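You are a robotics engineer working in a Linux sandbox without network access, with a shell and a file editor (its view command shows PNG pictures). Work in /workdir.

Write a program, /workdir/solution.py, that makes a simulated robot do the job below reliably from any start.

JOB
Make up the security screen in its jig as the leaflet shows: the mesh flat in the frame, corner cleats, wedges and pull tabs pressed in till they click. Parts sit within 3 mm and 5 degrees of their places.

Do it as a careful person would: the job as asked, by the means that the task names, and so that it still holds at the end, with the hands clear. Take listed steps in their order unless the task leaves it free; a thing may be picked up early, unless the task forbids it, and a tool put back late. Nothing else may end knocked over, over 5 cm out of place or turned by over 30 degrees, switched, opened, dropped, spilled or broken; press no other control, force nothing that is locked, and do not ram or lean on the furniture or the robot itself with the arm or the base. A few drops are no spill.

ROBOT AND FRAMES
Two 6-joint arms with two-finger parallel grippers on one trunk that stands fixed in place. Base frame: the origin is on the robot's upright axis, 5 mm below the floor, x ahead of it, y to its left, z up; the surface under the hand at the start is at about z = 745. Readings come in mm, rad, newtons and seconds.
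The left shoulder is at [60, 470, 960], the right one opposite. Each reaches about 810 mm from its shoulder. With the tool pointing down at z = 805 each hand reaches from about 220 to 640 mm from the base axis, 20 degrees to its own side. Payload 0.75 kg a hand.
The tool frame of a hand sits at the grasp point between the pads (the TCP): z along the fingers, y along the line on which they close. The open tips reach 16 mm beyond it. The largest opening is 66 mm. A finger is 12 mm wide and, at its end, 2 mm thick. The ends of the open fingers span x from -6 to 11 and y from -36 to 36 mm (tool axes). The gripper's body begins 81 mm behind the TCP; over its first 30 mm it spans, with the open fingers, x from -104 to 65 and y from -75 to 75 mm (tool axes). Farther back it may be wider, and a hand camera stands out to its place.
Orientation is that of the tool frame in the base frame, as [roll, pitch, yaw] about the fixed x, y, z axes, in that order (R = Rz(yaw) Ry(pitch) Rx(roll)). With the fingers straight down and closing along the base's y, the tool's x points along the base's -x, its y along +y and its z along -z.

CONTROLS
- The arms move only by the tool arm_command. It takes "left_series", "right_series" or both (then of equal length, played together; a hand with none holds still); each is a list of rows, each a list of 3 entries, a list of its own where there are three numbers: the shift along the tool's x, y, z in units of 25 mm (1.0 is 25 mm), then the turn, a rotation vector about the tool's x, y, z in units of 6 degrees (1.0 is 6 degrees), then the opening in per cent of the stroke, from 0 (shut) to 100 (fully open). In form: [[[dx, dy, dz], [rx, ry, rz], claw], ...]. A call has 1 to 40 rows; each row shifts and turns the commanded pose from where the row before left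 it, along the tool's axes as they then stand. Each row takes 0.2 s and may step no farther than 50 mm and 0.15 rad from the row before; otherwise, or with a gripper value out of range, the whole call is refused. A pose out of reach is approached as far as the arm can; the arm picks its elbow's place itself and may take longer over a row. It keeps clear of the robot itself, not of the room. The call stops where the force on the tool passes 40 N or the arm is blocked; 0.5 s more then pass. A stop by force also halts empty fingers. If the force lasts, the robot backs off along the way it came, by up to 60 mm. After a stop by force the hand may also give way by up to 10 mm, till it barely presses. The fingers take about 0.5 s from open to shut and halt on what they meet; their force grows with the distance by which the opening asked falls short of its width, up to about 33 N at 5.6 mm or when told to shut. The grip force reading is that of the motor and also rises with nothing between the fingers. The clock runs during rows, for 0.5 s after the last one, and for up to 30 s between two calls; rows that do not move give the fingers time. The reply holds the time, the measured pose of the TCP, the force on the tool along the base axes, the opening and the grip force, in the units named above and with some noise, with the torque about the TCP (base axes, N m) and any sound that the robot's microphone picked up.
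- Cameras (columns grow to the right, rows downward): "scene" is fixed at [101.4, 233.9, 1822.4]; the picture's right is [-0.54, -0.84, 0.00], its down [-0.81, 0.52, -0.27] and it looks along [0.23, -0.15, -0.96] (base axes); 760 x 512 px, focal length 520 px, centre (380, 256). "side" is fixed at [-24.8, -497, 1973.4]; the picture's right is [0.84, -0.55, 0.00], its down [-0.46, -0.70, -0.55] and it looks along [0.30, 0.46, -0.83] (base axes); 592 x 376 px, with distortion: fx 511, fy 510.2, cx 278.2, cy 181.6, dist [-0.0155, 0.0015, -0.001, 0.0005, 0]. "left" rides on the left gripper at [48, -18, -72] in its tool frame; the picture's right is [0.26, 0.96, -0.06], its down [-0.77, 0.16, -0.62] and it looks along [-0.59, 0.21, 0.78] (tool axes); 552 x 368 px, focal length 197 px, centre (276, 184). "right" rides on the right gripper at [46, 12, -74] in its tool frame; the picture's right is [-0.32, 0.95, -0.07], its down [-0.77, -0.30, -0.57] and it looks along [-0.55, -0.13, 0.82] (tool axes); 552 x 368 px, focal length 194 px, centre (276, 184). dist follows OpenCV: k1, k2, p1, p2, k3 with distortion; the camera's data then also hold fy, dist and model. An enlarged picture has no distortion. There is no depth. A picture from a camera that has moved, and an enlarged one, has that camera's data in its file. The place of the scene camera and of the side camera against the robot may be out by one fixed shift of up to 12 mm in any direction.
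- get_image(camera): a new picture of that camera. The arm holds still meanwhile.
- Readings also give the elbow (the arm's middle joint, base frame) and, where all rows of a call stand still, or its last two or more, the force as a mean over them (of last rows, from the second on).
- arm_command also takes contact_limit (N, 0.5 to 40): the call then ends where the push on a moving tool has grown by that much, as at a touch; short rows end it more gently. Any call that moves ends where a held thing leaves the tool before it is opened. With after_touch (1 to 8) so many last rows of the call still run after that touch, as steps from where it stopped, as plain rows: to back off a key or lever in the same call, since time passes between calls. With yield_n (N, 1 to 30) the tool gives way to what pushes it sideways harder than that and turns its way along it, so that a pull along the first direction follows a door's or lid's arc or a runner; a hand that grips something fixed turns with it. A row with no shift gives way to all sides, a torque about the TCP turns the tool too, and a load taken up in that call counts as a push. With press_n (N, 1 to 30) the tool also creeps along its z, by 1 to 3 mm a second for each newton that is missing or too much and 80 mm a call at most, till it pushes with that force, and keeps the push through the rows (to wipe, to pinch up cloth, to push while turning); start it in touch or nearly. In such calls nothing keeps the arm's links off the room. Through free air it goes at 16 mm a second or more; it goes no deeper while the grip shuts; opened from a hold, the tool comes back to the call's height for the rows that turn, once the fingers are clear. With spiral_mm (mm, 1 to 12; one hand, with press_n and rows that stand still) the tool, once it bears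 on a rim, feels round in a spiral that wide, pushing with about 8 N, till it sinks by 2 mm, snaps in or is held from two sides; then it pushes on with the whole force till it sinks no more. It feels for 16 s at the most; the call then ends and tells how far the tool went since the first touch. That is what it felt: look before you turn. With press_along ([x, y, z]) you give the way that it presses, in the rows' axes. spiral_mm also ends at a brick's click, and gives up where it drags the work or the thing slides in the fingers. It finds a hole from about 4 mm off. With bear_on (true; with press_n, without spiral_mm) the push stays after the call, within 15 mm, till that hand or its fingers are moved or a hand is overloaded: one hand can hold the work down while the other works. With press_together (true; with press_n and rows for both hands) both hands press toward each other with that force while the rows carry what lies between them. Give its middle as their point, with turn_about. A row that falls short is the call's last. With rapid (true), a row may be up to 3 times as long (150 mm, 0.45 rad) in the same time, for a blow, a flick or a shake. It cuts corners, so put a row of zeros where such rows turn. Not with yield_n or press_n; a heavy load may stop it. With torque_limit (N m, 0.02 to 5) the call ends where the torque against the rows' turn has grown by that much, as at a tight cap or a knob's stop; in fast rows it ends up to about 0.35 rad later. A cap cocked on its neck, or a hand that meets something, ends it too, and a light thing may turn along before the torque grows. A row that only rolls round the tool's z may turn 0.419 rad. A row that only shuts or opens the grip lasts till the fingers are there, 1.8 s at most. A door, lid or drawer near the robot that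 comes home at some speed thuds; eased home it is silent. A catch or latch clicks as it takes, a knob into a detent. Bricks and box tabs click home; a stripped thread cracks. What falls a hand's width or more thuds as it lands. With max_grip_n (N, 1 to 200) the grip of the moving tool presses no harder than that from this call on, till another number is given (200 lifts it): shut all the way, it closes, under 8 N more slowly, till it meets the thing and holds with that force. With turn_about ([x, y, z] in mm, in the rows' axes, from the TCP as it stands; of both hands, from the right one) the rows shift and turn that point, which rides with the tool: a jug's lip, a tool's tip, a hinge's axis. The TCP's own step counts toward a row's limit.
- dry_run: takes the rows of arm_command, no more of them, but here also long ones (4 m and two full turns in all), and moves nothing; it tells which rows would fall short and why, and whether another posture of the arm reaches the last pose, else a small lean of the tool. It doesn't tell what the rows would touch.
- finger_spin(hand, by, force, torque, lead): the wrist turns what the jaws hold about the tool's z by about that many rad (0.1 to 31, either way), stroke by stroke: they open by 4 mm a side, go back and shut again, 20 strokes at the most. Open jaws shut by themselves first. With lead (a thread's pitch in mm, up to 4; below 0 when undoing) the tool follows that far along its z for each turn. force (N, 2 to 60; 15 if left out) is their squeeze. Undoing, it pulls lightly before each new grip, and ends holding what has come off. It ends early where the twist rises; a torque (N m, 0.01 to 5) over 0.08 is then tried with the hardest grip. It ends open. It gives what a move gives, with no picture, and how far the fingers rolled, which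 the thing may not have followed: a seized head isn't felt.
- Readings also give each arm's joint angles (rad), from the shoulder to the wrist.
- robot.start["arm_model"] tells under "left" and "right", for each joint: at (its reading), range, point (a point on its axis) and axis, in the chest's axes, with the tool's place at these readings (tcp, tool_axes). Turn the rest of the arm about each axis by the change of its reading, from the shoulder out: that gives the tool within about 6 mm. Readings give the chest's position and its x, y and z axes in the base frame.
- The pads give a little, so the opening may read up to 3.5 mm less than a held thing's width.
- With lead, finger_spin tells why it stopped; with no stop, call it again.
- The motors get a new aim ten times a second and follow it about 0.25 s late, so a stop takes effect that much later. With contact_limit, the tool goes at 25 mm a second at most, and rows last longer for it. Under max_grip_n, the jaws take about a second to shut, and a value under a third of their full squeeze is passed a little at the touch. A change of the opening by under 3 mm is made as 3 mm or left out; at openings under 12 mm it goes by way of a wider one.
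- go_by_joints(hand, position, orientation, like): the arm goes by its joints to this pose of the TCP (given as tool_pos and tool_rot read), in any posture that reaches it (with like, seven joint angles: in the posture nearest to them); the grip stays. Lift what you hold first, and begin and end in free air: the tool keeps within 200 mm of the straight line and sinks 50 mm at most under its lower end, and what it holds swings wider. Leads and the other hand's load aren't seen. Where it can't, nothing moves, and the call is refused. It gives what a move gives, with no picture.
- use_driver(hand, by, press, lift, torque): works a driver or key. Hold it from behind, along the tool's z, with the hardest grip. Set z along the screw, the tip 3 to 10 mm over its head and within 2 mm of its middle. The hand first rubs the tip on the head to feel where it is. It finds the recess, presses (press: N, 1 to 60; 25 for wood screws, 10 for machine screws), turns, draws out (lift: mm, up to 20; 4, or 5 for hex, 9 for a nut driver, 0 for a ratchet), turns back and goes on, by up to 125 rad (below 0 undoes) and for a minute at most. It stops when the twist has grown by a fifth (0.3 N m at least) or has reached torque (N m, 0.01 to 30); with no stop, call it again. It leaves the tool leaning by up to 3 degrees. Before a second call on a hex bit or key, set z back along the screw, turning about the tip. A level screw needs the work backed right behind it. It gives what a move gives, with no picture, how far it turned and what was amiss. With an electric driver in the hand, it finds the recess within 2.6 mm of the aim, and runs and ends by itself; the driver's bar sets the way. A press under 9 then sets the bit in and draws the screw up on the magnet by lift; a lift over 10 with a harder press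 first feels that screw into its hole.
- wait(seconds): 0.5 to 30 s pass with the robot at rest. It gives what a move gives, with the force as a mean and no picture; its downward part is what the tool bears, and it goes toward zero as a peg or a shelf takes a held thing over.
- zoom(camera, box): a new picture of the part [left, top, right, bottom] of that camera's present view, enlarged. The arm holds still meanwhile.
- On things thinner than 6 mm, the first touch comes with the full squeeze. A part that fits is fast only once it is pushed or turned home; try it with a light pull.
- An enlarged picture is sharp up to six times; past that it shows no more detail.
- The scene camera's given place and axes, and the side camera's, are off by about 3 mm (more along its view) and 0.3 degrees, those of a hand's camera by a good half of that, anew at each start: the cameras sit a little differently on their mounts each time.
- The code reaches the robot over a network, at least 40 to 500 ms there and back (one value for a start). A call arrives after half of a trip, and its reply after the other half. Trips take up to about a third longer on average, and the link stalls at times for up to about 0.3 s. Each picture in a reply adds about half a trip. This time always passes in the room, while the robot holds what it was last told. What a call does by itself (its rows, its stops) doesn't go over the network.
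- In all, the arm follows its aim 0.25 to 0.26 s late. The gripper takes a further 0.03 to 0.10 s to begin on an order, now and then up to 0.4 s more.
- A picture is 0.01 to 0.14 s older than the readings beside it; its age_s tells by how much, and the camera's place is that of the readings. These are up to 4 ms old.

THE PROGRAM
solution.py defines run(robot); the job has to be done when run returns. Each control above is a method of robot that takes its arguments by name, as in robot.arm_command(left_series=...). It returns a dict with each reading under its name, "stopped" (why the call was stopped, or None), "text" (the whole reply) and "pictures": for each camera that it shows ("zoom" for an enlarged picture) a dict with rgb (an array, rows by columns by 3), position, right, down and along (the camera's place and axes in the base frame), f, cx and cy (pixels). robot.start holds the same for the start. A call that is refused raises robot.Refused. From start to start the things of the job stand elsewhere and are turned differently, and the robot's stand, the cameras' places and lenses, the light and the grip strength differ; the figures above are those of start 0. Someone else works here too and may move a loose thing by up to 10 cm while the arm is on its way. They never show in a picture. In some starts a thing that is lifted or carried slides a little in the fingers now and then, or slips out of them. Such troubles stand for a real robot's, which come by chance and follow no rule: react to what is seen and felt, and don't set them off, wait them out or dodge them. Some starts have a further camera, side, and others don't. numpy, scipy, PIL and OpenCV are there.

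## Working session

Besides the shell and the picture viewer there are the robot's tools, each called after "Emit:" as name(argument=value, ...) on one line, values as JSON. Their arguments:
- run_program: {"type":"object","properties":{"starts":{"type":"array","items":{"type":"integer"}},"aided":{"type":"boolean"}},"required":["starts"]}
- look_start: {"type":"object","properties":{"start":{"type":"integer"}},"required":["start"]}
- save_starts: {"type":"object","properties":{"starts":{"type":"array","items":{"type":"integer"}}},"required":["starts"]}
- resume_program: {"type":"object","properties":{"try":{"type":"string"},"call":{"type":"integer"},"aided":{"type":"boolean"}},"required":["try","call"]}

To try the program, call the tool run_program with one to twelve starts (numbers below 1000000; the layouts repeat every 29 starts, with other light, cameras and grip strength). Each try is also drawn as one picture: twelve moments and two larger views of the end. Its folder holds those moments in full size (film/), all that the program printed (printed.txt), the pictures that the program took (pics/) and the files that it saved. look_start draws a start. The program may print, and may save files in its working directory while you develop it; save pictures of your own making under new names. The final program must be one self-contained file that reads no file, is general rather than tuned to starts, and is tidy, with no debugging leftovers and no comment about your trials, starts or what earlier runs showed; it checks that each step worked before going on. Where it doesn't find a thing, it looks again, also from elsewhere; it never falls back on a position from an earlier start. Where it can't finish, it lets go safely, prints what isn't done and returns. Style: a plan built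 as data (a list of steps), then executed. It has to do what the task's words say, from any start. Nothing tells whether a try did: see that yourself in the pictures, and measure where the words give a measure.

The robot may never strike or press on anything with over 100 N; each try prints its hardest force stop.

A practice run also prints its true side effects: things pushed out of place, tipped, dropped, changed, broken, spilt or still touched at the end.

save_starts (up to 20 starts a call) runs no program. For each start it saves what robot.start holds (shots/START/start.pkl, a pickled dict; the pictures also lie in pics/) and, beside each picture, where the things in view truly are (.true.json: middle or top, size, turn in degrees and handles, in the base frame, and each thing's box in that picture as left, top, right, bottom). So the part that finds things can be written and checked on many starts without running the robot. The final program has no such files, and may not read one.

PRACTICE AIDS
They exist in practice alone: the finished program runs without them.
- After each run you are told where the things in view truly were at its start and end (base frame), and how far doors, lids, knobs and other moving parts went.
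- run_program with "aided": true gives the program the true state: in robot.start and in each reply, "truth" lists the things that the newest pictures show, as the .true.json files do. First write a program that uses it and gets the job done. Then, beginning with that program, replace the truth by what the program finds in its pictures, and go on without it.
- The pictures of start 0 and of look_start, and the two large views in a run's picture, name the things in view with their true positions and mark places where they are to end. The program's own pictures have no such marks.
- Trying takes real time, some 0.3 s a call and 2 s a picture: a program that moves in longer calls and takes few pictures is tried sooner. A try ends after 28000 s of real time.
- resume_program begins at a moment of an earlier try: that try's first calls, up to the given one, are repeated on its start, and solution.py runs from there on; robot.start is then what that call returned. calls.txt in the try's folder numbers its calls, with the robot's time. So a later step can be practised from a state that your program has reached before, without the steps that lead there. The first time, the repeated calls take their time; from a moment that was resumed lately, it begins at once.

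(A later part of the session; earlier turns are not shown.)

```bash
cd /workdir && cat src/h_work.py
```

```text
# ---------------------------------------------------------------- the work

PADS = np.array([(x, y, 15.0) for x in (-25, 30) for y in (-15, 15)])
MOST_ROUNDS, MOST_KNOCKS, MOST_SEARCHES = 20, 5, 4
LIGHT_PUSH, FIRM_PUSH = 6.0, 30.0
NUDGES = [shift((k > 1) * 1.2 * turn(k * 137.5 * DEG * Z)[:3, 0]) for k in range(10)]


def nearest_alike(thing, seat):
    return min(alike(thing.kind, seat), key=lambda pose: stride(pose, thing.pose))


def misfit(thing, seat):
    """How far the thing's corners are from their places at most: sideways, and in height."""
    gaps = apart(thing.pose, nearest_alike(thing, seat), thing.kind.shape.corners)
    return gaps[:2].max(), gaps[2]


class Fitter:
    """Carries out the steps of the plan with whichever arm suits."""

    def __init__(self, robot):
        self.bench, self.arms = Bench(robot), [Arm(robot, side) for side in SHOULDERS]
        self.parked, self.calibrated = set(), set()
        self.step = self.move = self.nudges = None
        self.shunned, self.drifts, self.searched = [], {}, False
        self.margins = itertools.cycle((0, 7, -7))  # Jagged edges can look like wires, but not at every enlargement.

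    # ---- getting about

    def park(self, arm):
        way = np.sign(SHOULDERS[arm.side][1])
        pose = shift(190, way * 660, 1030) @ turn(way * 0.9 * Z) @ DOWN
        for _ in range(3 * (arm not in self.parked)):
            arm.stand_off()
            arm.anchor()
            arm.follow(*route(arm, pose, self.bench.bodies(arm.load)))
            if stride(arm.pose, pose) < 120:
                break
        self.parked.add(arm)

    def clear_view(self):
        for arm in self.arms:
            self.park(arm)

    def travel(self, arm, pose):
        for other in self.arms:
            if other is not arm:
                self.park(other)
        arm.adrift |= arm in self.parked  # A stop of the other arm resets this one's command as well.
        self.parked.discard(arm)
        arm.stand_off()
        arm.arrive(pose, route(arm, pose, self.bench.bodies(arm.load)))

    def nearest_arm(self, point):
        return min(self.arms, key=lambda arm: np.linalg.norm(point - SHOULDERS[arm.side]) + 60 * (arm in self.parked))

    # ---- looking

    def survey(self, anew):
        self.clear_view()
        if 'jig' not in self.bench.fixtures:
            self.bench.find_jig()
        self.bench.survey(self.step.kind, anew)

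    def surroundings(self, arm, *but):
        if arm.load:
            arm.load.pose = arm.pose @ arm.load_in_tool
        return [arm.fingers, *self.bench.bodies(*but)]

    def look(self, arm):
        """A picture from the hand, placed by the jig and the parts that are known to sit in it."""
        view, bench = arm.picture(), self.bench
        if np.linalg.norm((arm.pose - bench.jig)[:2, 3]) < 240:
            seated = [thing for thing in bench.things if thing.seated and thing.kind.name != 'mesh']
            landmarks = [bench.fixtures['jig'], *(thing.body for thing in seated)]
            others = [body for body in self.surroundings(arm, *seated) if body is not landmarks[0]]
            arm.calibration.learn(view, arm.camera, arm.pose[:3, 3], landmarks, others, least=0.4)
        return view

    def calibrate(self, arm):
        """Looks at the jig in several postures of the wrist."""
        if arm in self.calibrated:
            return
        x, y = self.bench.jig[:2, 3] - SHOULDERS[arm.side][:2]
        toward = shift(*SHOULDERS[arm.side][:2], self.bench.jig[2, 3]) @ turn(np.arctan2(y, x) * Z)
        near = min(np.hypot(x, y) - 60, 540)
        arm.opening = Arm.STROKE
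        postures = ((-60, 0, 110, 20, 0, 0), (0, 50, 85, 25, 15, 60), (-20, -50, 80, 5, -15, -60),
                    (20, 0, 75, 30, -15, 10), (0, 0, 75, 0, 10, 120))
        for out, aside, up, lean, roll, spin in postures:
            self.travel(arm, toward @ shift(near + out, aside, up) @ turn(DEG * np.array([roll, -lean, 0]))
                        @ turn(spin * DEG * Z) @ DOWN)
            arm.learn_fingers(self.look(arm))
        self.calibrated.add(arm)

    def refind(self, arm, thing):
        """Finds a loose thing with the hand's camera; on the dark frame, only few of its edges show."""
        view = self.bench.prepared(self.look(arm), thing.kind, thing.middle)
        least = (0.18 if self.bench.on_jig(thing.middle) else 0.35) * 0.75 ** self.bench.times_lost(thing)
        seek = functools.partial(arm.calibration.learn, view, arm.camera, thing.middle, [thing.body],
                                 self.surroundings(arm, thing))
        widely = thing.doubt + doubt_of((4, 4, 5), (6, 3, 3), turn(heading(thing.pose) * Z))
        found = seek(thing.doubt, least) or seek(widely, least + 0.12)
        if not found or np.linalg.norm(apply(found.motion, thing.middle) - thing.middle) > 22:
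            raise Lost(thing, 'is not where it was')
        thing.pose, thing.merit = found.motion @ thing.pose, max(thing.merit, 2 * found.share)
        if np.linalg.norm(rotvec(found.motion)) > 20 * DEG:
            raise Trouble(f'the {thing.kind.name} lies otherwise than it seemed to')

    def inspect(self, arm, thing):
        """Goes to look at a thing from above."""
        self.calibrate(arm)
        arm.opening = Arm.STROKE
        self.travel(arm, viewpoint(arm, thing.middle, 60))
        self.refind(arm, thing)

    def search(self, kind):
        """The loose parts of a kind; unless the scene camera has made sure of one, the hands look for it."""
        bench = self.bench
        enough, self.searched = 0 if self.searched else SURE, True
        spots = [thing.middle for thing in bench.loose(kind.name) + bench.lost[-1:] + bench.of_kind('board')]
        spots += [bench.jig[:3, 3]] + [(x, y) for y in (500, 300, 100, -100, -300, -480) for x in (330, 540)]
        for x, y, *_ in spots:
            if any(thing.merit >= enough for thing in bench.loose(kind.name)):
                break
            point = np.array([x, y, TABLE_HEIGHT])
            arm = self.nearest_arm(point)
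            if hand_fits(viewpoint(arm, point, 140), 0, bench.bodies()):
                self.calibrate(arm)
                arm.opening = 0
                self.travel(arm, viewpoint(arm, point, 140))
                bench.find(Plan(self.look(arm), bench.beyond_table), kind.name)
        if not bench.loose(kind.name):
            bench.vain_searches[kind.name] += 1
            raise Trouble(f'no {kind.name} is to be found')
        return bench.loose(kind.name)

    def hard_to_see(self, thing):
        """Against the frame's many lines, the ends of a wedge can't be made out."""
        return 'wedge' in thing.kind.name and self.bench.on_jig(thing.middle)

    def watch_load(self, arm, play=1.0, roll=0.4):
        """Finds where the load sits in the fingers: about where it did, or slid some way along the pads."""
        view, thing = self.look(arm), arm.load
        sights, plain = [(view, self.surroundings(arm, thing))], not self.hard_to_see(thing)
        slide = play if plain else 0.1
        little = doubt_of((0.3 * slide, 0.1 * play, 0.3 * slide), (roll, 0.5 * slide, 0.15 * play), arm.pose)
        guesses = [(thing.pose, little, 7)] + plain * [(thing.pose, little + doubt_of((4, 0, 3), (1, 8, 0), arm.pose), 0)]
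        thing.pose = best_guess(sights, thing.kind.shape, apply(arm.pose, TIP - 4 * Z), guesses)[0]
        arm.load_in_tool = inv(arm.pose) @ thing.pose

    def show_load(self, move):
        """Looks at the load against the bare table."""
        arm = move.arm
        self.travel(arm, shift(40 * Z) @ put_aside(self.bench, move).goal @ inv(arm.load_in_tool))
        self.watch_load(arm, 4.0, 3.0)

    def review(self, arm, thing, seat):
        """Takes a part to be in its seat, unless the picture speaks against that; tells whether the part shows."""
        guesses = [(nearest_alike(thing, seat), doubt_of(0.7, (0.5, 0.2, 0.2), seat), 11),
                   (thing.pose, doubt_of(2.0, (2.5, 1.5, 1.5), seat), 0)]
        sights = [(self.look(arm), self.surroundings(arm, thing))]
        pose, share = best_guess(sights, thing.kind.shape, thing.middle, guesses)
        thing.pose = pose if share > 0.35 else guesses[0][0]
        return share > 0.35

    def watch_sheet(self, thing):
        self.clear_view()
        pose = self.bench.mesh_on_frame(next(self.margins))
        if pose is None:
            raise Lost(thing, 'is not to be seen on the frame')
        thing.pose = pose

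    # ---- handling

    def pick(self, move):
        _, arm, thing, grip, *_ = move
        self.calibrate(arm)
        arm.opening, up = grip.opening, along_pads(thing.pose @ grip.pose)
        scoop = 4 * (Z - up[2] * up)  # Of a rolled hand, the lower finger is to touch first.
        self.travel(arm, shift((grip.depth + 28) * up) @ thing.pose @ grip.pose)
        for _ in range(2):
            self.refind(arm, thing)
            arm.check_reach(thing.pose @ grip.pose, 3.0)
            arm.settle(shift((grip.depth + 5) * up + scoop) @ thing.pose @ grip.pose, PADS, (1.2, 1.2, 2.0))
        arm.sink((arm.tip - scoop - apply(thing.pose @ grip.pose, TIP))[2] + grip.dig, up)
        arm.grip(0)
        if not -3.5 < arm.width - grip.width < 2:
            self.shunned.append(grip.pose)
            raise Lost(thing, 'was missed by the fingers')
        offset = twist_between(inv(grip.pose), inv(arm.pose) @ thing.pose, TIP) * (1, 0, 1, 1, 1, 0)
        arm.lift(thing, twisted(inv(grip.pose), offset, TIP), arm.width)
        # Once lifted, a part turns flat to the pads, except for a wedge that they hold across its corners.
        side = max(np.vstack([arm.load_in_tool[:3, :3].T * way for way in SIDES]), key=lambda axis: axis[1])
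        wedged = 'wedge' in thing.kind.name and arm.width > grip.width - 0.35
        if side[1] > 0.9 and (not wedged or self.bench.in_board(thing.kind, thing.pose)):
            arm.load_in_tool, side, wedged = turn(np.cross(side, Y), TIP - 3 * Z) @ arm.load_in_tool, Y, False
        self.watch_load(arm, 4.0, 1 + 20 * abs(side[2]))
        if wedged and move.manner == 'seat' and len(self.shunned) < 4:
            raise Trouble(f'the {thing.kind.name} sits askew in the fingers')

    def bring(self, move, height, slack=1.0):
        """Holds the load at this height exactly above its goal."""
        _, arm, thing, *_ = move
        self.travel(arm, shift((height + 18) * Z) @ attitude(move) @ inv(arm.load_in_tool))
        self.watch_load(arm)
        for attempt in range(8):
            place, tolerance = shift(height * Z) @ attitude(move), slack * 1.12 ** attempt * np.array([0.5, 0.5, 1.4])
            arm.settle(place @ inv(arm.load_in_tool), apply(arm.load_in_tool, thing.kind.shape.corners), tolerance)
            self.watch_load(arm)
            if (apart(thing.pose, place, thing.kind.shape.corners) < 1.5 * tolerance).all():
                return
        raise Trouble(f'the {thing.kind.name} does not come to rest above its place')

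    def lower(self, move, beyond=0.0):
        """Lowers the load till it is at its goal where the fingers hold it."""
        arm = move.arm
        arm.sink((arm.tip - apply(move.goal @ inv(arm.load_in_tool), TIP))[2] + beyond)

    def enter(self, move, nudge):
        """Lowers the load into the mouth of its seat, allowing for how the arm has drifted in doing so before.

        A short bar is slid in from outside till it drops behind the stops.  A wedge goes in with the end nearer to
        the fingers first, and is slid till that end butts on its neighbour.
        """
        arm, way = move.arm, SIDES[int(apply(move.grip.pose, TIP)[0] > 0)]
        entry = np.multiply(self.step.entry, (way, 1, 1))
        aimed = move._replace(goal=shift(-self.drifts[arm]) @ move.goal @ nudge @ shift(entry))
        self.bring(aimed, self.step.height)
        above = arm.tip
        self.lower(aimed)
        self.drifts[arm] = 0.3 * self.drifts[arm] + np.clip(arm.tip - above, -3, 3) * (0.6, 0.6, 0)
        for beyond in (0, 0.35, 0.7) if any(entry) else ():
            pose = attitude(move) @ nudge @ shift(-beyond * entry * (1, 1, 0)) @ inv(arm.load_in_tool)
            arm.drag(pose, LIGHT_PUSH)
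            if arm.clicks if self.step.clicks else (arm.tip - apply(pose, TIP))[2] < 2:
                break

    def push_in(self, move, aim):
        """Presses the load into its seat, firmly only if it has entered; tells whether it is about as low as the aim."""
        _, arm, thing, grip, *_ = move
        for force in (LIGHT_PUSH, FIRM_PUSH):
            arm.press(force)
            thing.clicked = self.step.clicks and arm.clicks > 0
            if thing.clicked:
                return True
            self.watch_load(arm, 2.0, 2.0)
            rises = (apply(thing.pose, thing.kind.shape.corners) - apply(aim, thing.kind.shape.corners))[:, 2]
            height = min(max(rises.mean(), rises.max() - 3.5), (arm.tip - apply(aim @ grip.pose, TIP))[2] + 4.5)
            if height > 6.6 or not self.step.clicks:
                break
        return height < 4.5

    def set_down(self, move):
        _, arm, thing, _, goal, _ = move
        shape = thing.kind.shape
        self.bring(move, 6.0, 3.0)
        self.lower(move, 0.8)
        arm.release()
        face = min(thing.kind.faces, key=lambda face: np.linalg.norm((face - goal)[2, :3]))
        floor = corners_of(Body(shape, goal))[:, 2].min()
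        thing.pose = lying(shape, face, *thing.middle[:2], heading(thing.pose), floor)
        thing.doubt = doubt_of((2.5, 2.5, 0.7), (2, 1, 3), turn(heading(thing.pose) * Z))

    def touch(self, arm, thing, grip):
        """Sets the fingertips down at the thing; gives how much higher than planned they come to rest."""
        self.calibrate(arm)
        arm.opening, pose = grip.opening, thing.pose @ grip.pose
        self.travel(arm, shift((grip.depth + 25) * Z) @ pose)
        self.look(arm)
        arm.settle(shift((grip.depth + 8) * Z) @ pose, PADS, (1.2, 1.2, 2.0))
        arm.sink((arm.tip - apply(pose, TIP))[2] + grip.dig)
        return (arm.tip - apply(pose, TIP))[2]

    def look_anew_for(self, thing):
        self.bench.things.remove(thing)
        self.survey(anew=False)

    # ---- the manners of a move

    def relay(self, move):
        self.pick(move)
        self.set_down(move)

    def tumble(self, move):
        """Sets a wedge down on an edge and tips it over onto its next face."""
        _, arm, thing, _, goal, _ = move
        self.pick(move)
        self.bring(move, 6.0, 3.0)
        self.lower(move, 0.8)
        arm.load = None
        arm.grip(arm.width + 3.5)
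        arm.glide(22 * np.cross(Z, goal[:3, 0]), 3.0)
        arm.release()
        self.look_anew_for(thing)

    def rescue(self, move):
        """Takes a part as it happens to lie, and lays it where it is plain to see."""
        _, arm, thing, grip, goal, _ = move
        seen = copy.copy(thing)
        if not self.bench.on_jig(thing.middle):
            with contextlib.suppress(Trouble):
                self.inspect(arm, seen)
        thing.pose = shift(seen.middle - thing.middle) @ thing.pose
        self.touch(arm, thing, grip)
        arm.grip(0)
        if arm.width < 4:
            raise Lost(thing, 'was missed by the fingers')
        arm.lift(thing, inv(arm.pose) @ thing.pose, 7.0)
        self.travel(arm, shift(22 * Z) @ goal @ grip.pose)
        self.lower(move)
        arm.grip(grip.opening)
        arm.release()
        self.look_anew_for(thing)

    def haul(self, move):
        _, arm, thing, grip, goal, _ = move
        self.touch(arm, thing, grip)
        start = arm.pose
        arm.drag(goal @ inv(thing.pose) @ start, LIGHT_PUSH)
        twist = twist_between(start, arm.pose, apply(start, TIP)) * (1, 1, 0, 0, 0, 1)
        thing.pose, way = twisted(thing.pose, twist, apply(start, TIP)), np.linalg.norm(twist[:3])
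        thing.doubt = doubt_of((1.5 + way / 8, 1.5 + way / 8, 0.7), (1, 1, 1 + way / 12))
        arm.rise()

    def seat(self, move):
        _, arm, thing, _, goal, _ = move
        self.pick(move)
        arm.clicks = 0
        for nudge in itertools.islice(self.nudges, 5):
            if self.hard_to_see(thing):
                self.show_load(move)
            aim = attitude(move)
            self.enter(move, nudge)
            if self.push_in(move, aim):
                break
            arm.glide(15 * Z)
        else:
            raise Trouble(f'the {thing.kind.name} does not go in')
        arm.release()
        thing.doubt = doubt_of(1.5, (2, 1.5, 1.5), thing.pose)
        if not (thing.clicked or self.review(arm, thing, goal) or self.step.clicks):
            raise Lost(thing, 'is not where it was put')

    def spread(self, move):
        """Takes the mesh by its faces and lays it on the frame, far edge first."""
        _, arm, thing, grip, goal, _ = move
        self.inspect(arm, thing)
        thing.doubt, arm.opening = doubt_of(1.0, 0.7), grip.opening
        outside, under, *tilting = sheet_path(thing.body, grip, False)
        self.travel(arm, outside)
        arm.settle(outside, PADS, (2.0, 2.0, 2.0))
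        self.look(arm)
        arm.glide((under - arm.pose)[:3, 3])
        in_tool = inv(grip.pose) @ shift((apply(under, TIP) - arm.tip) * (1, 1, 0) @ thing.pose[:3, :3])
        arm.grip(GAPES[0])
        arm.sweep(tilting, GAPES[1:])
        arm.grip(0)
        arm.lift(thing, in_tool, grip.width)
        self.look(arm)
        outside, *tilting = sheet_path(Body(thing.kind.shape, goal), grip._replace(pose=inv(arm.load_in_tool)), True)
        self.travel(arm, shift(25 * Z) @ tilting[-1])
        self.look(arm)
        arm.settle(shift(15 * Z) @ tilting[-1], apply(arm.load_in_tool, thing.kind.shape.corners), (1.5, 1.5, 3.0))
        arm.glide((tilting[-1] - arm.pose)[2, 3] * Z)
        arm.load = None
        arm.grip(GAPES[-1])
        arm.sweep(tilting[-2::-1], GAPES[-2::-1])
        self.look(arm)
        arm.glide((outside - tilting[0])[:3, 3])
        arm.glide(30 * Z, 9.0)
        thing.pose, thing.doubt = shift(1.3 * Z) @ goal, doubt_of((5, 5, 1), (1, 1, 3))

    # ---- finishing a part that has been put in

    def press_home(self, thing, seat):
        """Presses on the part where it stands highest, till it sits; tells whether it does."""
        spots = top_spots(thing.kind)
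        for attempt in range(4):
            aside, high = misfit(thing, seat)
            heard = any(arm.clicks for arm in self.arms)
            if thing.clicked or aside < 2.5 and high < 2.5 and (heard or not self.step.clicks):
                return True
            if attempt == 3 or aside > 4 or high > 6:
                break
            weighted = [(*spot, cost - apply(thing.pose, spot)[2] / 2) for *spot, cost in spots]
            hold = next(holds(self.arms, [thing.pose], touches(weighted), self.bench.bodies(thing)), None)
            if not hold:
                break
            self.touch(hold.arm, thing, hold.grip)
            thing.clicked = hold.arm.press(FIRM_PUSH + 3 * attempt if self.step.clicks else 2 * LIGHT_PUSH)
            pressed = apply(hold.grip.pose, TIP)
            felt = (hold.arm.tip - apply(seat, pressed))[2] > -4
            hold.arm.rise()
            spots = [(*spot, cost + 3 * (np.linalg.norm(spot - pressed) < 10)) for *spot, cost in spots]
            if not (thing.clicked or self.review(hold.arm, thing, seat) or felt):
                raise Lost(thing, 'is not where it was put')
        return False

    def ease_in(self, thing, seat):
        """Slides the mesh on the frame till it drops into its recess; tells whether it has."""
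        if not self.bench.on_jig(thing.middle):
            return False
        fits = 0
        for _ in range(8):
            # A mesh that is caught on the rim by a hair seems to fit, too; a further push takes it in.
            # One that stays a single wire out however it is pushed has had its wires miscounted.
            self.watch_sheet(thing)
            goal = nearest_alike(thing, seat)
            aside = misfit(thing, goal)[0]
            fits = fits + 1 if aside < 1.4 else (fits + 0.35) * (aside < 1.4 + WIRE_PITCH)
            if fits >= 2:
                return True
            way = np.clip((inv(thing.pose) @ goal)[:3, 3], -0.5, 0.5) * (2, 2, 0)
            spots = [(*spot, cost - spot @ way / 60) for *spot, cost in top_spots(thing.kind)]
            hold = next(holds(self.arms, [thing.pose], touches(spots, 45), self.bench.bodies(thing)), None)
            if not hold:
                break
            twist = twist_between(thing.pose, goal @ shift(1.5 * way)) * (1, 1, 0, 0, 0, 1)
            self.haul(Move(0, hold.arm, thing, hold.grip, twisted(thing.pose, twist), 'haul'))
        raise Trouble('the mesh does not drop into its recess')

    # ---- the steps

    def advance(self):
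        """Does the next thing that the step needs; tells whether the step is done."""
        bench, step = self.bench, self.step
        seat = bench.jig @ shift((bench.scale - 1) * step.place[:3, 3]) @ step.place
        things = self.search(bench.kinds[step.kind])
        things = [thing for thing in things if bench.on_jig(thing.middle)] or things
        things = [thing for thing in things if thing.merit >= SURE] or things
        for thing in things:
            if step.finish(self, thing, seat):
                thing.pose, thing.seated = nearest_alike(thing, seat), True
                return True
        self.move = step.choose(bench, self.arms, things, seat, self.shunned)
        if not self.move:
            self.inspect(self.nearest_arm(things[0].middle), things[0])
            raise Trouble(f'no hand can take the {step.kind} as it lies')
        if self.move.manner == 'haul':
            self.inspect(self.move.arm, self.move.thing)
        getattr(self, self.move.manner)(self.move)
        return False

    def free_hands(self):
        """Lays down what the hands hold, and lifts them clear."""
        for arm in set(self.arms) - self.parked:
            with contextlib.suppress(Trouble):
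                if arm.load:
                    arm.glide(20 * Z)
                    self.set_down(put_aside(self.bench, self.move))
            if arm.load:
                corners = corners_of(Body(arm.load.kind.shape, arm.pose @ arm.load_in_tool))
                arm.sink(max((corners[:, 2] - self.bench.floor_under(corners, arm.load)).min(), 1))
                self.bench.lose(arm.load)
            arm.release()

    def carry_out(self, step):
        """Works at the step till it has been checked as done; after trouble, it begins again with a new look."""
        self.step, self.move, self.shunned, self.nudges = step, None, [], itertools.cycle(NUDGES)
        self.drifts, self.searched, troubled = dict.fromkeys(self.arms, np.zeros(3)), False, False
        for arm in self.arms:
            arm.clicks = arm.knocks = 0
        for rounds in range(MOST_ROUNDS):
            try:
                if troubled:
                    self.free_hands()
                if troubled or not rounds:
                    self.survey(anew=not rounds)
                troubled = False
                if self.advance():
                    return
            except Trouble as trouble:
                print(f'{step.title}: {trouble}')
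                troubled = True
                if isinstance(trouble, Lost):
                    self.bench.lose(trouble.thing)
                if self.move:
                    self.shunned.append(self.move.grip.pose)
            if sum(arm.knocks for arm in self.arms) >= MOST_KNOCKS:
                raise Trouble('the arms keep meeting something')
            if self.bench.vain_searches[step.kind] >= MOST_SEARCHES:
                break
        raise Trouble('it has not worked after many attempts')


# ---------------------------------------------------------------- the plan

# place: in the jig's frame; entry: the offset from it at which the part is lowered, from this height, to be slid home.
Step = namedtuple('Step', 'title kind place clicks choose finish height entry',
                  defaults=(False, part_move, Fitter.press_home, 13.0, (0, 0, 0)))
NEAR, RIGHT, FAR, LEFT = range(4)


def frame_side(side, inward=0.0, up=0.0, along=0.0):
    """A pose on one side of the frame, in the jig's frame."""
    half, reach = (FRAME_LONG, FRAME_SHORT)[::SIDES[side % 2]]
    return turn(side * np.pi / 2 * Z) @ shift(along * half, inward - reach, up)


PLAN = [
    Step('far long bar', 'long bar', frame_side(FAR)),
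    Step('near long bar', 'long bar', frame_side(NEAR)),
    Step('left short bar', 'short bar', frame_side(LEFT), entry=(0, -4, 6)),
    Step('right short bar', 'short bar', frame_side(RIGHT), entry=(0, -4, 6)),
    Step('far left cleat', 'cleat', frame_side(LEFT, 0, 6.2, -1), clicks=True),
    Step('far right cleat', 'cleat', frame_side(FAR, 0, 6.2, -1), clicks=True),
    Step('near right cleat', 'cleat', frame_side(RIGHT, 0, 6.2, -1), clicks=True),
    Step('near left cleat', 'cleat', frame_side(NEAR, 0, 6.2, -1), clicks=True),
    Step('mesh', 'mesh', shift(BAR_LEDGE * Z), choose=sheet_move, finish=Fitter.ease_in),
    Step('far long wedge', 'long wedge', frame_side(FAR, 24.1, 7), clicks=True, entry=(4.5, 0, 2)),
    Step('near long wedge', 'long wedge', frame_side(NEAR, 24.1, 7), clicks=True, entry=(4.5, 0, 2)),
    Step('right short wedge', 'short wedge', frame_side(RIGHT, 24.1, 7), clicks=True, entry=(4.5, 0, 2)),
    Step('left short wedge', 'short wedge', frame_side(LEFT, 24.1, 7), clicks=True, entry=(4.5, 0, 2)),
    Step('left pull tab', 'tab', frame_side(LEFT, 8.6, 6.2), clicks=True, height=20.0),
    Step('right pull tab', 'tab', frame_side(RIGHT, 8.6, 6.2), clicks=True, height=20.0),
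]


def run(robot):
    fitter, done = Fitter(robot), 0
    try:
        for step in PLAN:
            fitter.carry_out(step)
            done += 1
    except (Trouble, robot.Refused) as trouble:
        print(f'Giving up: {trouble}.')
    with contextlib.suppress(Trouble, robot.Refused):
        fitter.free_hands()
        fitter.clear_view()
    print('Not done: ' + ', '.join(step.title for step in PLAN[done:]) if PLAN[done:] else 'The screen is made up.')
```

```bash
cd /workdir && cat src/g_plan.py
```

```text
# ---------------------------------------------------------------- choosing grips, ways and resting places

# pose: of the tool in the part's frame; opening: before the fingers shut; depth: of the fingertips below the top;
# dig: how much lower the hand is sent, so that a fingertip bears on what the part lies on; square: the pose unrolled;
# steeper: how much steeper than usual the hand stays as it takes and lays the mesh, to keep clear of things behind it.
Grip = namedtuple('Grip', 'pose width opening depth cost dig square steeper', defaults=(0.0, None, (0.0, 0.0)))
Hold = namedtuple('Hold', 'cost arm grip pose')
Move = namedtuple('Move', 'cost arm thing grip goal manner')
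COST = operator.attrgetter('cost')
LEANS = (0, 10, -10, 20, -20, 28, -28, 35, -35, 41, -41, 46, -46, 50, -50)
RELAY_COST = 2.0
BITE, STEEP, SLOPE, STEEPER = 14.0, 40 * DEG, 17 * DEG, np.array([0, 7, 14, 21]) * DEG
GAPES = (28.0, 23.0, 18.0, 13.0)
WEDGE_SPOTS = {'long wedge': (0, 25, 55, 70, 90, 103.5), 'short wedge': (0, 12, 25, 45, 57)}  # The last is the end.
# To right a wedge: its roll as it lies and as it is let go, the tool's roll, and the grip's place, width, room and dig.
WEDGE_ROLLS = ((49, 0, 35, (-1.6, 3.0), 16, 11, 3.4), (90, 58, 0, (-3.5, 11.3), 8, 7, 1.0), (180, 135, 0, (0, 8.3), 6, 7, 1.0))


def pinches(spots, width, depth, rolls=(0,), yaw=0.0, leans=LEANS, room=11.0, spare=0.0, dig=0.0):
    """Grips across a part; a spot is the point between the fingertips, at their least height, with its cost."""
    grips = []
    for (*spot, cost), lean, flip in itertools.product(spots, leans, (0, np.pi)):
        poses = [shift(spot + (max(width / 2 * np.sin(abs(roll) * DEG), spare) + 5 * np.sin(abs(lean) * DEG)) * Z)
                 @ turn(yaw * Z) @ turn(roll * DEG * X) @ turn(lean * DEG * Y) @ turn(flip * Z) @ DOWN @ shift(-TIP)
                 for roll in rolls]
        camera_low = max(0, -poses[0][2, 0])
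        cost += (lean / 45) ** 2 + 2 * camera_low ** 2
        grips += [Grip(pose, width, width + room, depth, cost + abs(roll) / 6, dig, poses[0])
                  for pose, roll in zip(poses, rolls)]
    return grips


def spots_along(offsets, y, z, lever):
    return [(way * x, y, z, (x / lever) ** 2) for x in offsets for way in SIDES[:1 + bool(x)]]


def near_an_end(grips, half):
    """Makes those grips on a wedge dearer in which the hand's camera does not see an end from close by."""
    ends = [max(apply(inv(grip.pose), [(half, 0, 15), (-half, 0, 15)]).tolist()) - HAND_CAMERA for grip in grips]
    return [grip._replace(cost=grip.cost + 1.5 * (np.arctan2(x, z) > 2 * DEG)) for grip, (x, _, z) in zip(grips, ends)]


@functools.lru_cache(maxsize=None)
def upright_grips(name, scale):
    """The grips on a part that stands as it does in the screen."""
    if 'bar' in name:
        offsets = scale * np.array((0, 20, 38, 52, 64, 75) if 'long' in name else (0, 14, 30, 46))
        return pinches(spots_along(offsets, BAR_WIDTH / 2 * scale, 2.0, 42), BAR_WIDTH * scale, 12 * scale,
                       (0, 6, -6, 11, -11, 15, -15))
    rolls = (0, 7, -7, 14, -14)
    if 'wedge' in name:
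        *offsets, half = scale * np.array(WEDGE_SPOTS[name])
        return near_an_end(pinches(spots_along(offsets, 0, 6.8 * scale, 70), 16 * scale, 8 * scale, rolls, spare=2.0), half)
    if name == 'cleat':
        spots = [(x * scale, 7.75 * scale, 7.6 * scale, ((x - 22) / 25) ** 2) for x in (25, 33, 41)]
        return [grip for legs, yaw in ((spots, 0), ([(y, x, z, cost) for x, y, z, cost in spots], np.pi / 2))
                for grip in pinches(legs, 15 * scale, 8 * scale, rolls, yaw, spare=2.0)]
    return [grip for width, yaw, cost in ((7, 0, 0), (26, np.pi / 2, 0.3))
            for grip in pinches([(0, 0, 16 * scale, cost)], width * scale, 13 * scale, rolls, yaw)]


def toppled_grips(kind, pose, scale):
    """For a tab or wedge on its side: the face it lies on, grips to carry it, grips to roll it on, and how far to."""
    roll = np.arctan2(pose[2, 1], pose[2, 2]) / DEG
    if kind.name == 'tab':
        faces = (90, 0)
        sets = [pinches([(0, -aside * scale, 1.5, 0)], 26 * scale, 13 * scale, yaw=np.pi / 2, leans=leans, room=14)
                for aside, leans in ((9.0, (0, -15, -30)), (6.5, (-33, -38, -42, -46)))]
    else:
        *faces, tilt, place, width, room, dig = min(WEDGE_ROLLS, key=lambda row: abs(row[0] - roll))
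        *offsets, half = scale * np.array(WEDGE_SPOTS[kind.name])
        spots = spots_along(offsets, *np.multiply(place, scale), 70 if width > 8 else 35)
        sets = [pinches(spots, width * scale, 18 - place[1], [angle], room=room, dig=dig) for angle in (0, tilt)]
        sets = [near_an_end(grips, half) if tilt else grips for grips in sets]
    before, after = rolled(*faces)
    frame = inv(lying(kind.shape, before, 0, 0, 0, 0))
    sets = [[grip._replace(pose=frame @ grip.pose, square=frame @ grip.pose) for grip in grips] for grips in sets]
    return before, *sets, after


def wide_grips(kind, pose):
    """For a part that lies awry: how to lay it down, and roomy grips from above at several depths."""
    roll = np.arctan2(pose[2, 1], pose[2, 2]) / DEG
    before, face = rolled(roll, roll - np.clip(roll, -33, 33) * (kind.tint != DIM))
    frame = lying(kind.shape, before, 0, 0, 0, 0)
    x, y, z = apply(frame, kind.shape.corners).max(0)
    offsets, width, yaw = ([0], 2 * x, np.pi / 2) if kind.name == 'tab' else (x * np.array((0, 0.25, 0.5, 0.75)), 2 * y, 0)
    spots = [(*spot, cost + spot[2] / 4) for height in (1, 4.5, 8) for *spot, cost in spots_along(offsets, 0, height, 50)]
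    return face, [grip._replace(pose=inv(frame) @ grip.pose, cost=grip.cost + 30 / room, dig=-1.5)
                  for room in (24, 13) for grip in pinches(spots, width, z, (0, 12, -12), yaw, room=room)]


def top_spots(kind):
    """Where the fingertips may press on a part, with the costs."""
    x, y, z = kind.shape.high
    if kind.name == 'cleat':
        return [(x * a, y * b, z, 0) for a, b in ((0.18, 0.18), (0.6, 0.16), (0.16, 0.6))]
    if kind.name == 'mesh':
        return [(a, b, z, (a * a + b * b) / 50 ** 2) for a in (0, 25, -25, 50, -50) for b in (0, 20, -20)]
    offsets = [0] if kind.name == 'tab' else x * np.array((0, 0.35, 0.7))
    rims = [(a, y * share, z, cost + 3) for a, _, _, cost in spots_along(offsets, 0, z, 70) for share in (0.1, 0.85)]
    return spots_along(offsets, kind.shape.middle[1], z, 70) + rims * ('bar' in kind.name)


def touches(spots, opening=0.0):
    """Ways to set the lowest corners of the fingertips down on the spots."""
    grips = [grip for yaw in range(0, 180, 20) for grip in pinches(spots, 0.0, 0.0, yaw=yaw * DEG, room=opening)]
    return [grip._replace(pose=shift(5 * np.sign(grip.pose[2, 0].round(3)) * grip.pose[:3, 0] * (1, 1, 0)) @ grip.pose,
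                          dig=2.5) for grip in grips]


def sheet_grips(shape):
    """Grips on the faces of the mesh, where it juts out farthest from its rest."""
    (x, y, z), grips = shape.high, []
    shares = (0, 0.4, -0.4, 0.8, -0.8)
    spots = [(x, y * share, 180) for share in shares] + [(x * share, y, 270) for share in shares]
    for (*spot, inward), swing, flip, way in itertools.product(spots, (0, 18, -18, 35, -35, 50, -50), SIDES, (0, np.pi)):
        pose = (turn(way * Z) @ shift(*spot, z / 2) @ turn((inward + swing) * DEG * Z) @ turn(np.pi / 2 * Y)
                @ turn(flip * np.pi / 2 * Z) @ shift(BITE * Z - TIP))
        if (np.abs(apply(pose, TIP)[:2]) < (x - 7, y - 7)).all():
            grips.append(Grip(pose, z, GAPES[0] + 16, 0.0, (inv(pose)[0, 3] / 60) ** 2 + (swing / 70) ** 2))
    return grips


def sheet_path(body, grip, in_frame):
    """Tool poses from outside a lying sheet's edge to where the lower finger has tilted the sheet into the grip.

    The gripper is too broad to lie level this near the table, so it starts steeply and flattens as the edge rises.
    """
    flat = body.pose @ grip.pose
    edge, way = apply(flat, TIP - BITE * Z), unit(flat[:3, 2] * (1, 1, 0))
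    beyond, axis = (corners_of(body) - edge) @ way, np.cross(Z, way)
    steeper = grip.steeper[in_frame]
    lever, lift, slope, slant = ((beyond.max(), 13.0, SLOPE + steeper, 0.0) if in_frame
                                 else (beyond.mean() + 45, 0.0, SLOPE, steeper))
    path = [shift((1 - share) * lift * Z) @ turn(share * slope * axis, edge + lever * way)
            @ turn(((1 - share) * (STEEP + steeper / 2) + share * slant) * axis, edge)
            @ shift((gape - grip.width) / 2 * Z) @ flat for share, gape in zip(np.linspace(0, 1, len(GAPES)), GAPES)]
    return [shift(-28 * way) @ path[0], *path]


def strain(arm, poses):
    """How awkward these tool poses are for the arm; infinite out of its reach, or with the gripper on the table."""
    joints = arm.calibration.joints(poses)
    room = np.ones((*joints.shape[:-1], 7))
    room[..., :6] = np.minimum(joints - JOINT_LOW, JOINT_HIGH - joints) / (0.4, 0.17, 0.45, 1.4, 0.25, 0.6)
    room[..., 6] = (poses[..., 2, :3] @ GRIPPER.corners.T).min(-1) + poses[..., 2, 3] > TABLE_HEIGHT + 6
    near = (room > 0.1).all(-1) & (poses[..., 0, 3] < 420)
    if near.any():
        room[near, 6] = (plinth_room(arm.side, joints[near]) - 3) / 20
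    room = np.clip(room, 0.1, 1)
    return np.where((room > 0.1).all(-1), ((1 - room) ** 2 * (0.8 + 0.4 / room)).sum(-1), np.inf)


def hand_fits(pose, opening, obstacles):
    """Whether the gripper keeps clear of the obstacles, and the fingers can shut without meeting one."""
    return (gap(Body(GRIPPER, pose), obstacles, 8.0) > 6.0
            and gap(Body(jaws_shape(round(opening)), pose), obstacles, 8.0) > -1.0)


def alike(kind, pose):
    """The poses that look the same as this one."""
    return [pose, pose @ HALF_TURN][:1 + kind.symmetric]


def cheapest(options):
    return min(filter(None, options), key=COST, default=None)


def wary(grips, shunned):
    """Makes those grips dearer that are like the ones that have given trouble."""
    return [grip._replace(cost=grip.cost + sum(stride(grip.pose, bad) < 90 for bad in shunned)) for grip in grips]


def holds(arms, poses, grips, obstacles, room=1.0):
    """Yields the ways to hold a thing that has one of the poses, best first, with this much more opening."""
    found, table = [], np.array([grip.pose for grip in grips])
    for arm, pose in itertools.product(arms, poses) if grips else ():
        found += [Hold(cost + grip.cost, arm, grip, pose) for cost, grip in zip(strain(arm, pose @ table), grips)]
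    for hold in sorted(found, key=COST)[:400]:
        if hold.cost < np.inf and hand_fits(hold.pose @ hold.grip.pose, hold.grip.opening + room, obstacles):
            yield hold


def direct(bench, arm, thing, grips, seat):
    """The best move with which the arm takes the thing straight to its seat.

    A part turns flat to the pads anyway, so it is taken square if that can be done, and only tilted at its seat.
    """
    obstacles = bench.bodies(thing)
    takes = np.array([(grip.square, grip.pose) for grip in grips])
    costs = strain(arm, thing.pose @ takes.reshape(-1, 4, 4)).reshape(-1, 2) / 2 + (0, 0.7)
    grips = [grip._replace(cost=grip.cost + pair.min(), square=poses[pair.argmin()])
             for grip, poses, pair in zip(grips, takes, costs) if pair.min() < np.inf]
    return next((Move(cost, arm, thing, grip._replace(pose=grip.square), goal, 'seat')
                 for cost, _, grip, goal in holds([arm], alike(thing.kind, seat), grips, obstacles, -4.0)
                 if hand_fits(thing.pose @ grip.square, grip.opening + 1, obstacles)), None)


def relay(bench, arms, thing, grips, face, later, manner='relay'):
    """The best move that lays the thing down on the face, such that one of the later holds can take it there."""
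    obstacles = bench.bodies(thing)
    first = list(itertools.islice(holds(arms, [thing.pose], grips, obstacles), 240))
    first = first[:20] + first[20::5]
    places, crowding = bench.free_places(thing, face) if first and later else ([], [])
    if not len(places):
        return None
    costs = [np.array([hold.cost + strain(hold.arm, places @ hold.grip.pose) / 2 for hold in group])
             for group in (first, later)]
    if manner == 'tumble':
        costs[0] += [strain(hold.arm, places @ shift((0, 42, 20) @ face[:3, :3]) @ hold.grip.pose) / 2 for hold in first]
    bounds, best = crowding + costs[0].min(0) + costs[1].min(0), None

    def fitting(group, column, place):
        order = [k for k in np.argsort(column)[:8] if column[k] < np.inf]
        return next(((column[k], group[k]) for k in order
                     if hand_fits(place @ group[k].grip.pose, group[k].grip.opening + 3, obstacles)), (np.inf, None))

    for k in np.argsort(bounds)[:600]:
        if bounds[k] + RELAY_COST + 0.2 > (best.cost if best else 1e9):
            break
        (cost, hold), (more, _) = (fitting(group, table[:, k], places[k]) for group, table in zip((first, later), costs))
        cost += more + crowding[k] + RELAY_COST
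        if cost < (best.cost if best else np.inf):
            best = Move(cost, hold.arm, thing, hold.grip, places[k], manner)
    return best


def put_aside(bench, move):
    """A move that ends this one by laying its thing down wherever that is easy."""
    _, arm, thing, grip, *_ = move
    face = min(thing.kind.faces, key=lambda face: np.linalg.norm((face - arm.pose @ arm.load_in_tool)[2, :3]))
    places, crowding = bench.free_places(thing, face)
    costs = crowding + strain(arm, places @ inv(arm.load_in_tool)) if len(places) else []
    for k in np.argsort(costs)[:300]:
        if costs[k] < np.inf and hand_fits(places[k] @ inv(arm.load_in_tool), grip.opening, bench.bodies(thing)):
            return move._replace(goal=places[k])
    raise Trouble(f'there is no room for the {thing.kind.name}')


def haul(bench, arms, thing, grips):
    """The best move that drags the thing by its top to where it is easier to take."""
    obstacles, shape = bench.bodies(thing), thing.kind.shape
    hold = next(holds(arms, [thing.pose], touches(top_spots(thing.kind)), obstacles), None)
    fixed = bench.bodies(*(other for other in bench.things if not other.seated and other.kind.name not in ('board', 'mesh')))
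    moves = []
    for angle in range(0, 360, 30) if hold else ():
        way, cost = turn(angle * DEG * Z)[:3, 0], hold.cost + 2 * RELAY_COST
        for length in range(15, 100, 15):
            goal = shift(length * way) @ thing.pose
            if gap(Body(shape, shift(3 * Z) @ goal), fixed) < 2 or strain(hold.arm, goal @ hold.grip.pose) == np.inf:
                break
            cost += 0.1 + 4 * (gap(Body(shape, shift(3 * Z) @ goal), obstacles) < 2)
            if length % 30 == 0:
                later = next(holds([hold.arm], [goal], grips[::3], obstacles, 5.0), None)
                far = 15 + np.linalg.norm((goal[:3, 3] - SHOULDERS[hold.arm.side])[:2]) / 30
                moves.append(Move(cost + (later.cost if later else far), hold.arm, thing, hold.grip, goal, 'haul'))
    return cheapest(moves)


def clearing(bench, arms, shape, seat):
    """A move that draws the mesh back on its rest, if it juts out over the way into this seat."""
    for mesh in bench.loose('mesh'):
        if min(gap(Body(shape, shift(height * Z) @ seat), [mesh.body]) for height in (0, 8)) < 7:
            hold = next(holds(arms, [mesh.pose], touches(top_spots(mesh.kind)[:1], 45), bench.bodies(mesh)), None)
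            away = shift(16 * unit((mesh.pose - seat)[:3, 3] * (1, 1, 0)))
            return hold and Move(hold.cost, hold.arm, mesh, hold.grip, away @ mesh.pose, 'haul')
    return None


def part_move(bench, arms, things, seat, shunned):
    """The best move that takes one of the things to the seat, or nearer to that; None if there is none."""
    def options(thing):
        """Yields the thing's moves, the more roundabout ones later."""
        if thing.pose[2, 2] > 0.85 or kind.tint != DIM:
            yield cheapest(direct(bench, arm, thing, grips, seat) for arm in arms)
            yield relay(bench, arms, thing, grips, np.eye(4), seating)
            yield haul(bench, arms, thing, grips) if thing.pose[2, 2] > 0.95 else rescue(thing)
            return
        thing.pose = max(alike(kind, thing.pose), key=lambda pose: pose[2, 1])
        face, carrying, rolling, next_face = toppled_grips(kind, thing.pose, bench.scale)
        last_roll = rolling and next_face[2, 2] > 0.9
        at_once = last_roll and kind.name != 'tab'
        yield cheapest(direct(bench, arm, thing, wary(rolling, shunned), seat) for arm in arms if at_once)
        yield relay(bench, arms, thing, wary(rolling, shunned), next_face,
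                    *((seating, 'relay') if last_roll else (rolling_on(next_face), 'tumble')))
        yield None if moves else relay(bench, arms, thing, wary(carrying, shunned), face, rolling_on(face))

    def rolling_on(pose):
        """The holds that roll a thing on after it has been let go in this pose and has sunk onto a face."""
        face, _, rolling, _ = toppled_grips(kind, pose, bench.scale)
        return [Hold(grip.cost + RELAY_COST, arm, grip._replace(pose=inv(pose) @ face @ grip.pose), None)
                for arm in arms for grip in rolling]

    def rescue(thing):
        face, wide = wide_grips(kind, thing.pose)
        again = [Hold(grip.cost, arm, grip, None) for arm in arms for grip in sorted(wide, key=COST)[:2]]
        return relay(bench, arms, thing, wary(wide, shunned), face, again, 'rescue')

    kind, moves = things[0].kind, []
    urgent = (cheapest(rescue(thing) for thing in things if thing.unclear)
              or len(shunned) < 3 and clearing(bench, arms, kind.shape, seat))
    if urgent:
        return urgent
    grips = wary(upright_grips(kind.name, bench.scale), shunned)
    seating = list(itertools.islice(holds(arms, alike(kind, seat), grips, bench.bodies(*things), -4.0), 120))
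    seating = seating[:20] + seating[20::5]
    for detours, found in enumerate(zip(*map(options, things)), 1):
        moves += filter(None, found)
        if moves and seating and cheapest(moves).cost < seating[0].cost + detours * (RELAY_COST + 0.8):
            break
    return cheapest(moves)


def sheet_move(bench, arms, things, seat, shunned):
    """The best move that takes the mesh to its seat; None if there is none."""
    def approach(arm, grip, body, in_frame):
        """The cost, extra steepness and last pose of the best path to where the sheet lies."""
        paths = np.array([sheet_path(body, grip._replace(steeper=(extra, extra)), in_frame) for extra in STEEPER])
        costs = strain(arm, paths.reshape(-1, 4, 4)).reshape(len(paths), -1).max(1) + STEEPER / (18 * DEG)
        opening = GAPES[0] if in_frame else grip.opening
        return next(((costs[k], STEEPER[k], paths[k, -1]) for k in np.argsort(costs) if costs[k] < np.inf
                     and all(hand_fits(pose, opening, bench.bodies(thing)) for pose in paths[k])), None)

    (thing,), best = things, None
    for grip, arm in itertools.product(sorted(wary(sheet_grips(thing.kind.shape), shunned), key=COST), arms):
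        taking = (not best or grip.cost < best.cost) and approach(arm, grip, thing.body, False)
        for goal in alike(thing.kind, seat) if taking else ():
            laying = approach(arm, grip, Body(thing.kind.shape, goal), True)
            if laying:
                costs, steeper, ends = map(np.array, zip(taking, laying))
                sway = np.linalg.norm((arm.calibration.tool(arm.joints_for(ends).mean(0)) - ends.mean(0))[2, :3])
                cost = grip.cost + costs.sum() + 12 * sway ** 2
                best = cheapest([best, Move(cost, arm, thing, grip._replace(steeper=tuple(steeper)), goal, 'spread')])
    return best


def attitude(move):
    """The goal of the load, tilted as little as the arm's reach asks for, given how it now sits in the fingers."""
    _, arm, thing, grip, goal, _ = move
    tip, corners = apply(goal @ inv(arm.load_in_tool), TIP), apply(goal, thing.kind.shape.corners)
    tip[2] = corners[:, 2].min()
    angles, axes = np.linspace(-2.5, 2.5, 15) ** 3 * DEG, turn(heading(goal) * Z)[:3, :2]
    tilts = np.array([turn(axes @ pair, tip) for pair in itertools.product(angles, angles)])
    tilts = tilts[strain(arm, tilts @ goal @ inv(arm.load_in_tool)) < min(strain(arm, goal @ grip.pose), 2.5) + 2]
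    if not len(tilts):
        raise Trouble(f'the arm cannot get the {thing.kind.name} there as it is held')
    tilt = min(tilts, key=lambda tilt: np.ptp((apply(tilt, corners) - corners)[:, 2]))
    return shift((corners - apply(tilt, corners))[:, 2].max() * Z) @ tilt @ goal


def viewpoint(arm, point, height):
    """A tool pose this high above the point from which the hand's camera sees it."""
    x, y = (point - SHOULDERS[arm.side])[:2]
    out = np.clip(np.hypot(x, y) + 20, 250, 600)
    return (shift(*SHOULDERS[arm.side][:2], point[2] + height) @ turn(np.arctan2(y, x) * Z) @ shift(out * X)
            @ turn(-max(out - 520, 0) / 400 * Y) @ DOWN)


def route(arm, goal, obstacles):
    """The lowest way through the air to above the goal, as legs for the arm."""
    carried = [Body(GRIPPER, np.eye(4)), Body(finger_shape(round(max(arm.width, arm.opening))), np.eye(4))]
    carried += [Body(arm.load.kind.shape, arm.load_in_tool)] if arm.load else []

    def lowest(pose):
        return min(apply(pose, corners_of(body))[:, 2].min() for body in carried) - TABLE_HEIGHT

    def room(pose):
        return min(lowest(pose) - 15, *(gap(Body(shape, pose @ place), obstacles) for shape, place in carried))

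    trials = []
    for drawn_in, height in itertools.product((0, 0.25, 0.5), (55, 85, 130)):
        up, over = (arm.joints_for(shift(max(height - lowest(pose), 0) * Z) @ pose) for pose in (arm.pose, goal))
        middle = np.clip((up + over) / 2 + drawn_in * np.array([0, -0.6, 1, 0, -0.4, 0]), JOINT_LOW, JOINT_HIGH)
        samples = np.vstack([np.linspace(up, middle, 8), np.linspace(middle, over, 8)[1:]])
        rooms = [plinth_room(arm.side, samples).min() + 10, *(room(arm.calibration.tool(joints)) for joints in samples)]
        trials.append((min(rooms), up, middle, over))
        if trials[-1][0] > 15:
            break
    _, up, middle, over = max(trials, key=lambda trial: trial[0])
    return [(up, Arm.BRISK), (middle, Arm.FAST), (over, Arm.FAST)]
```

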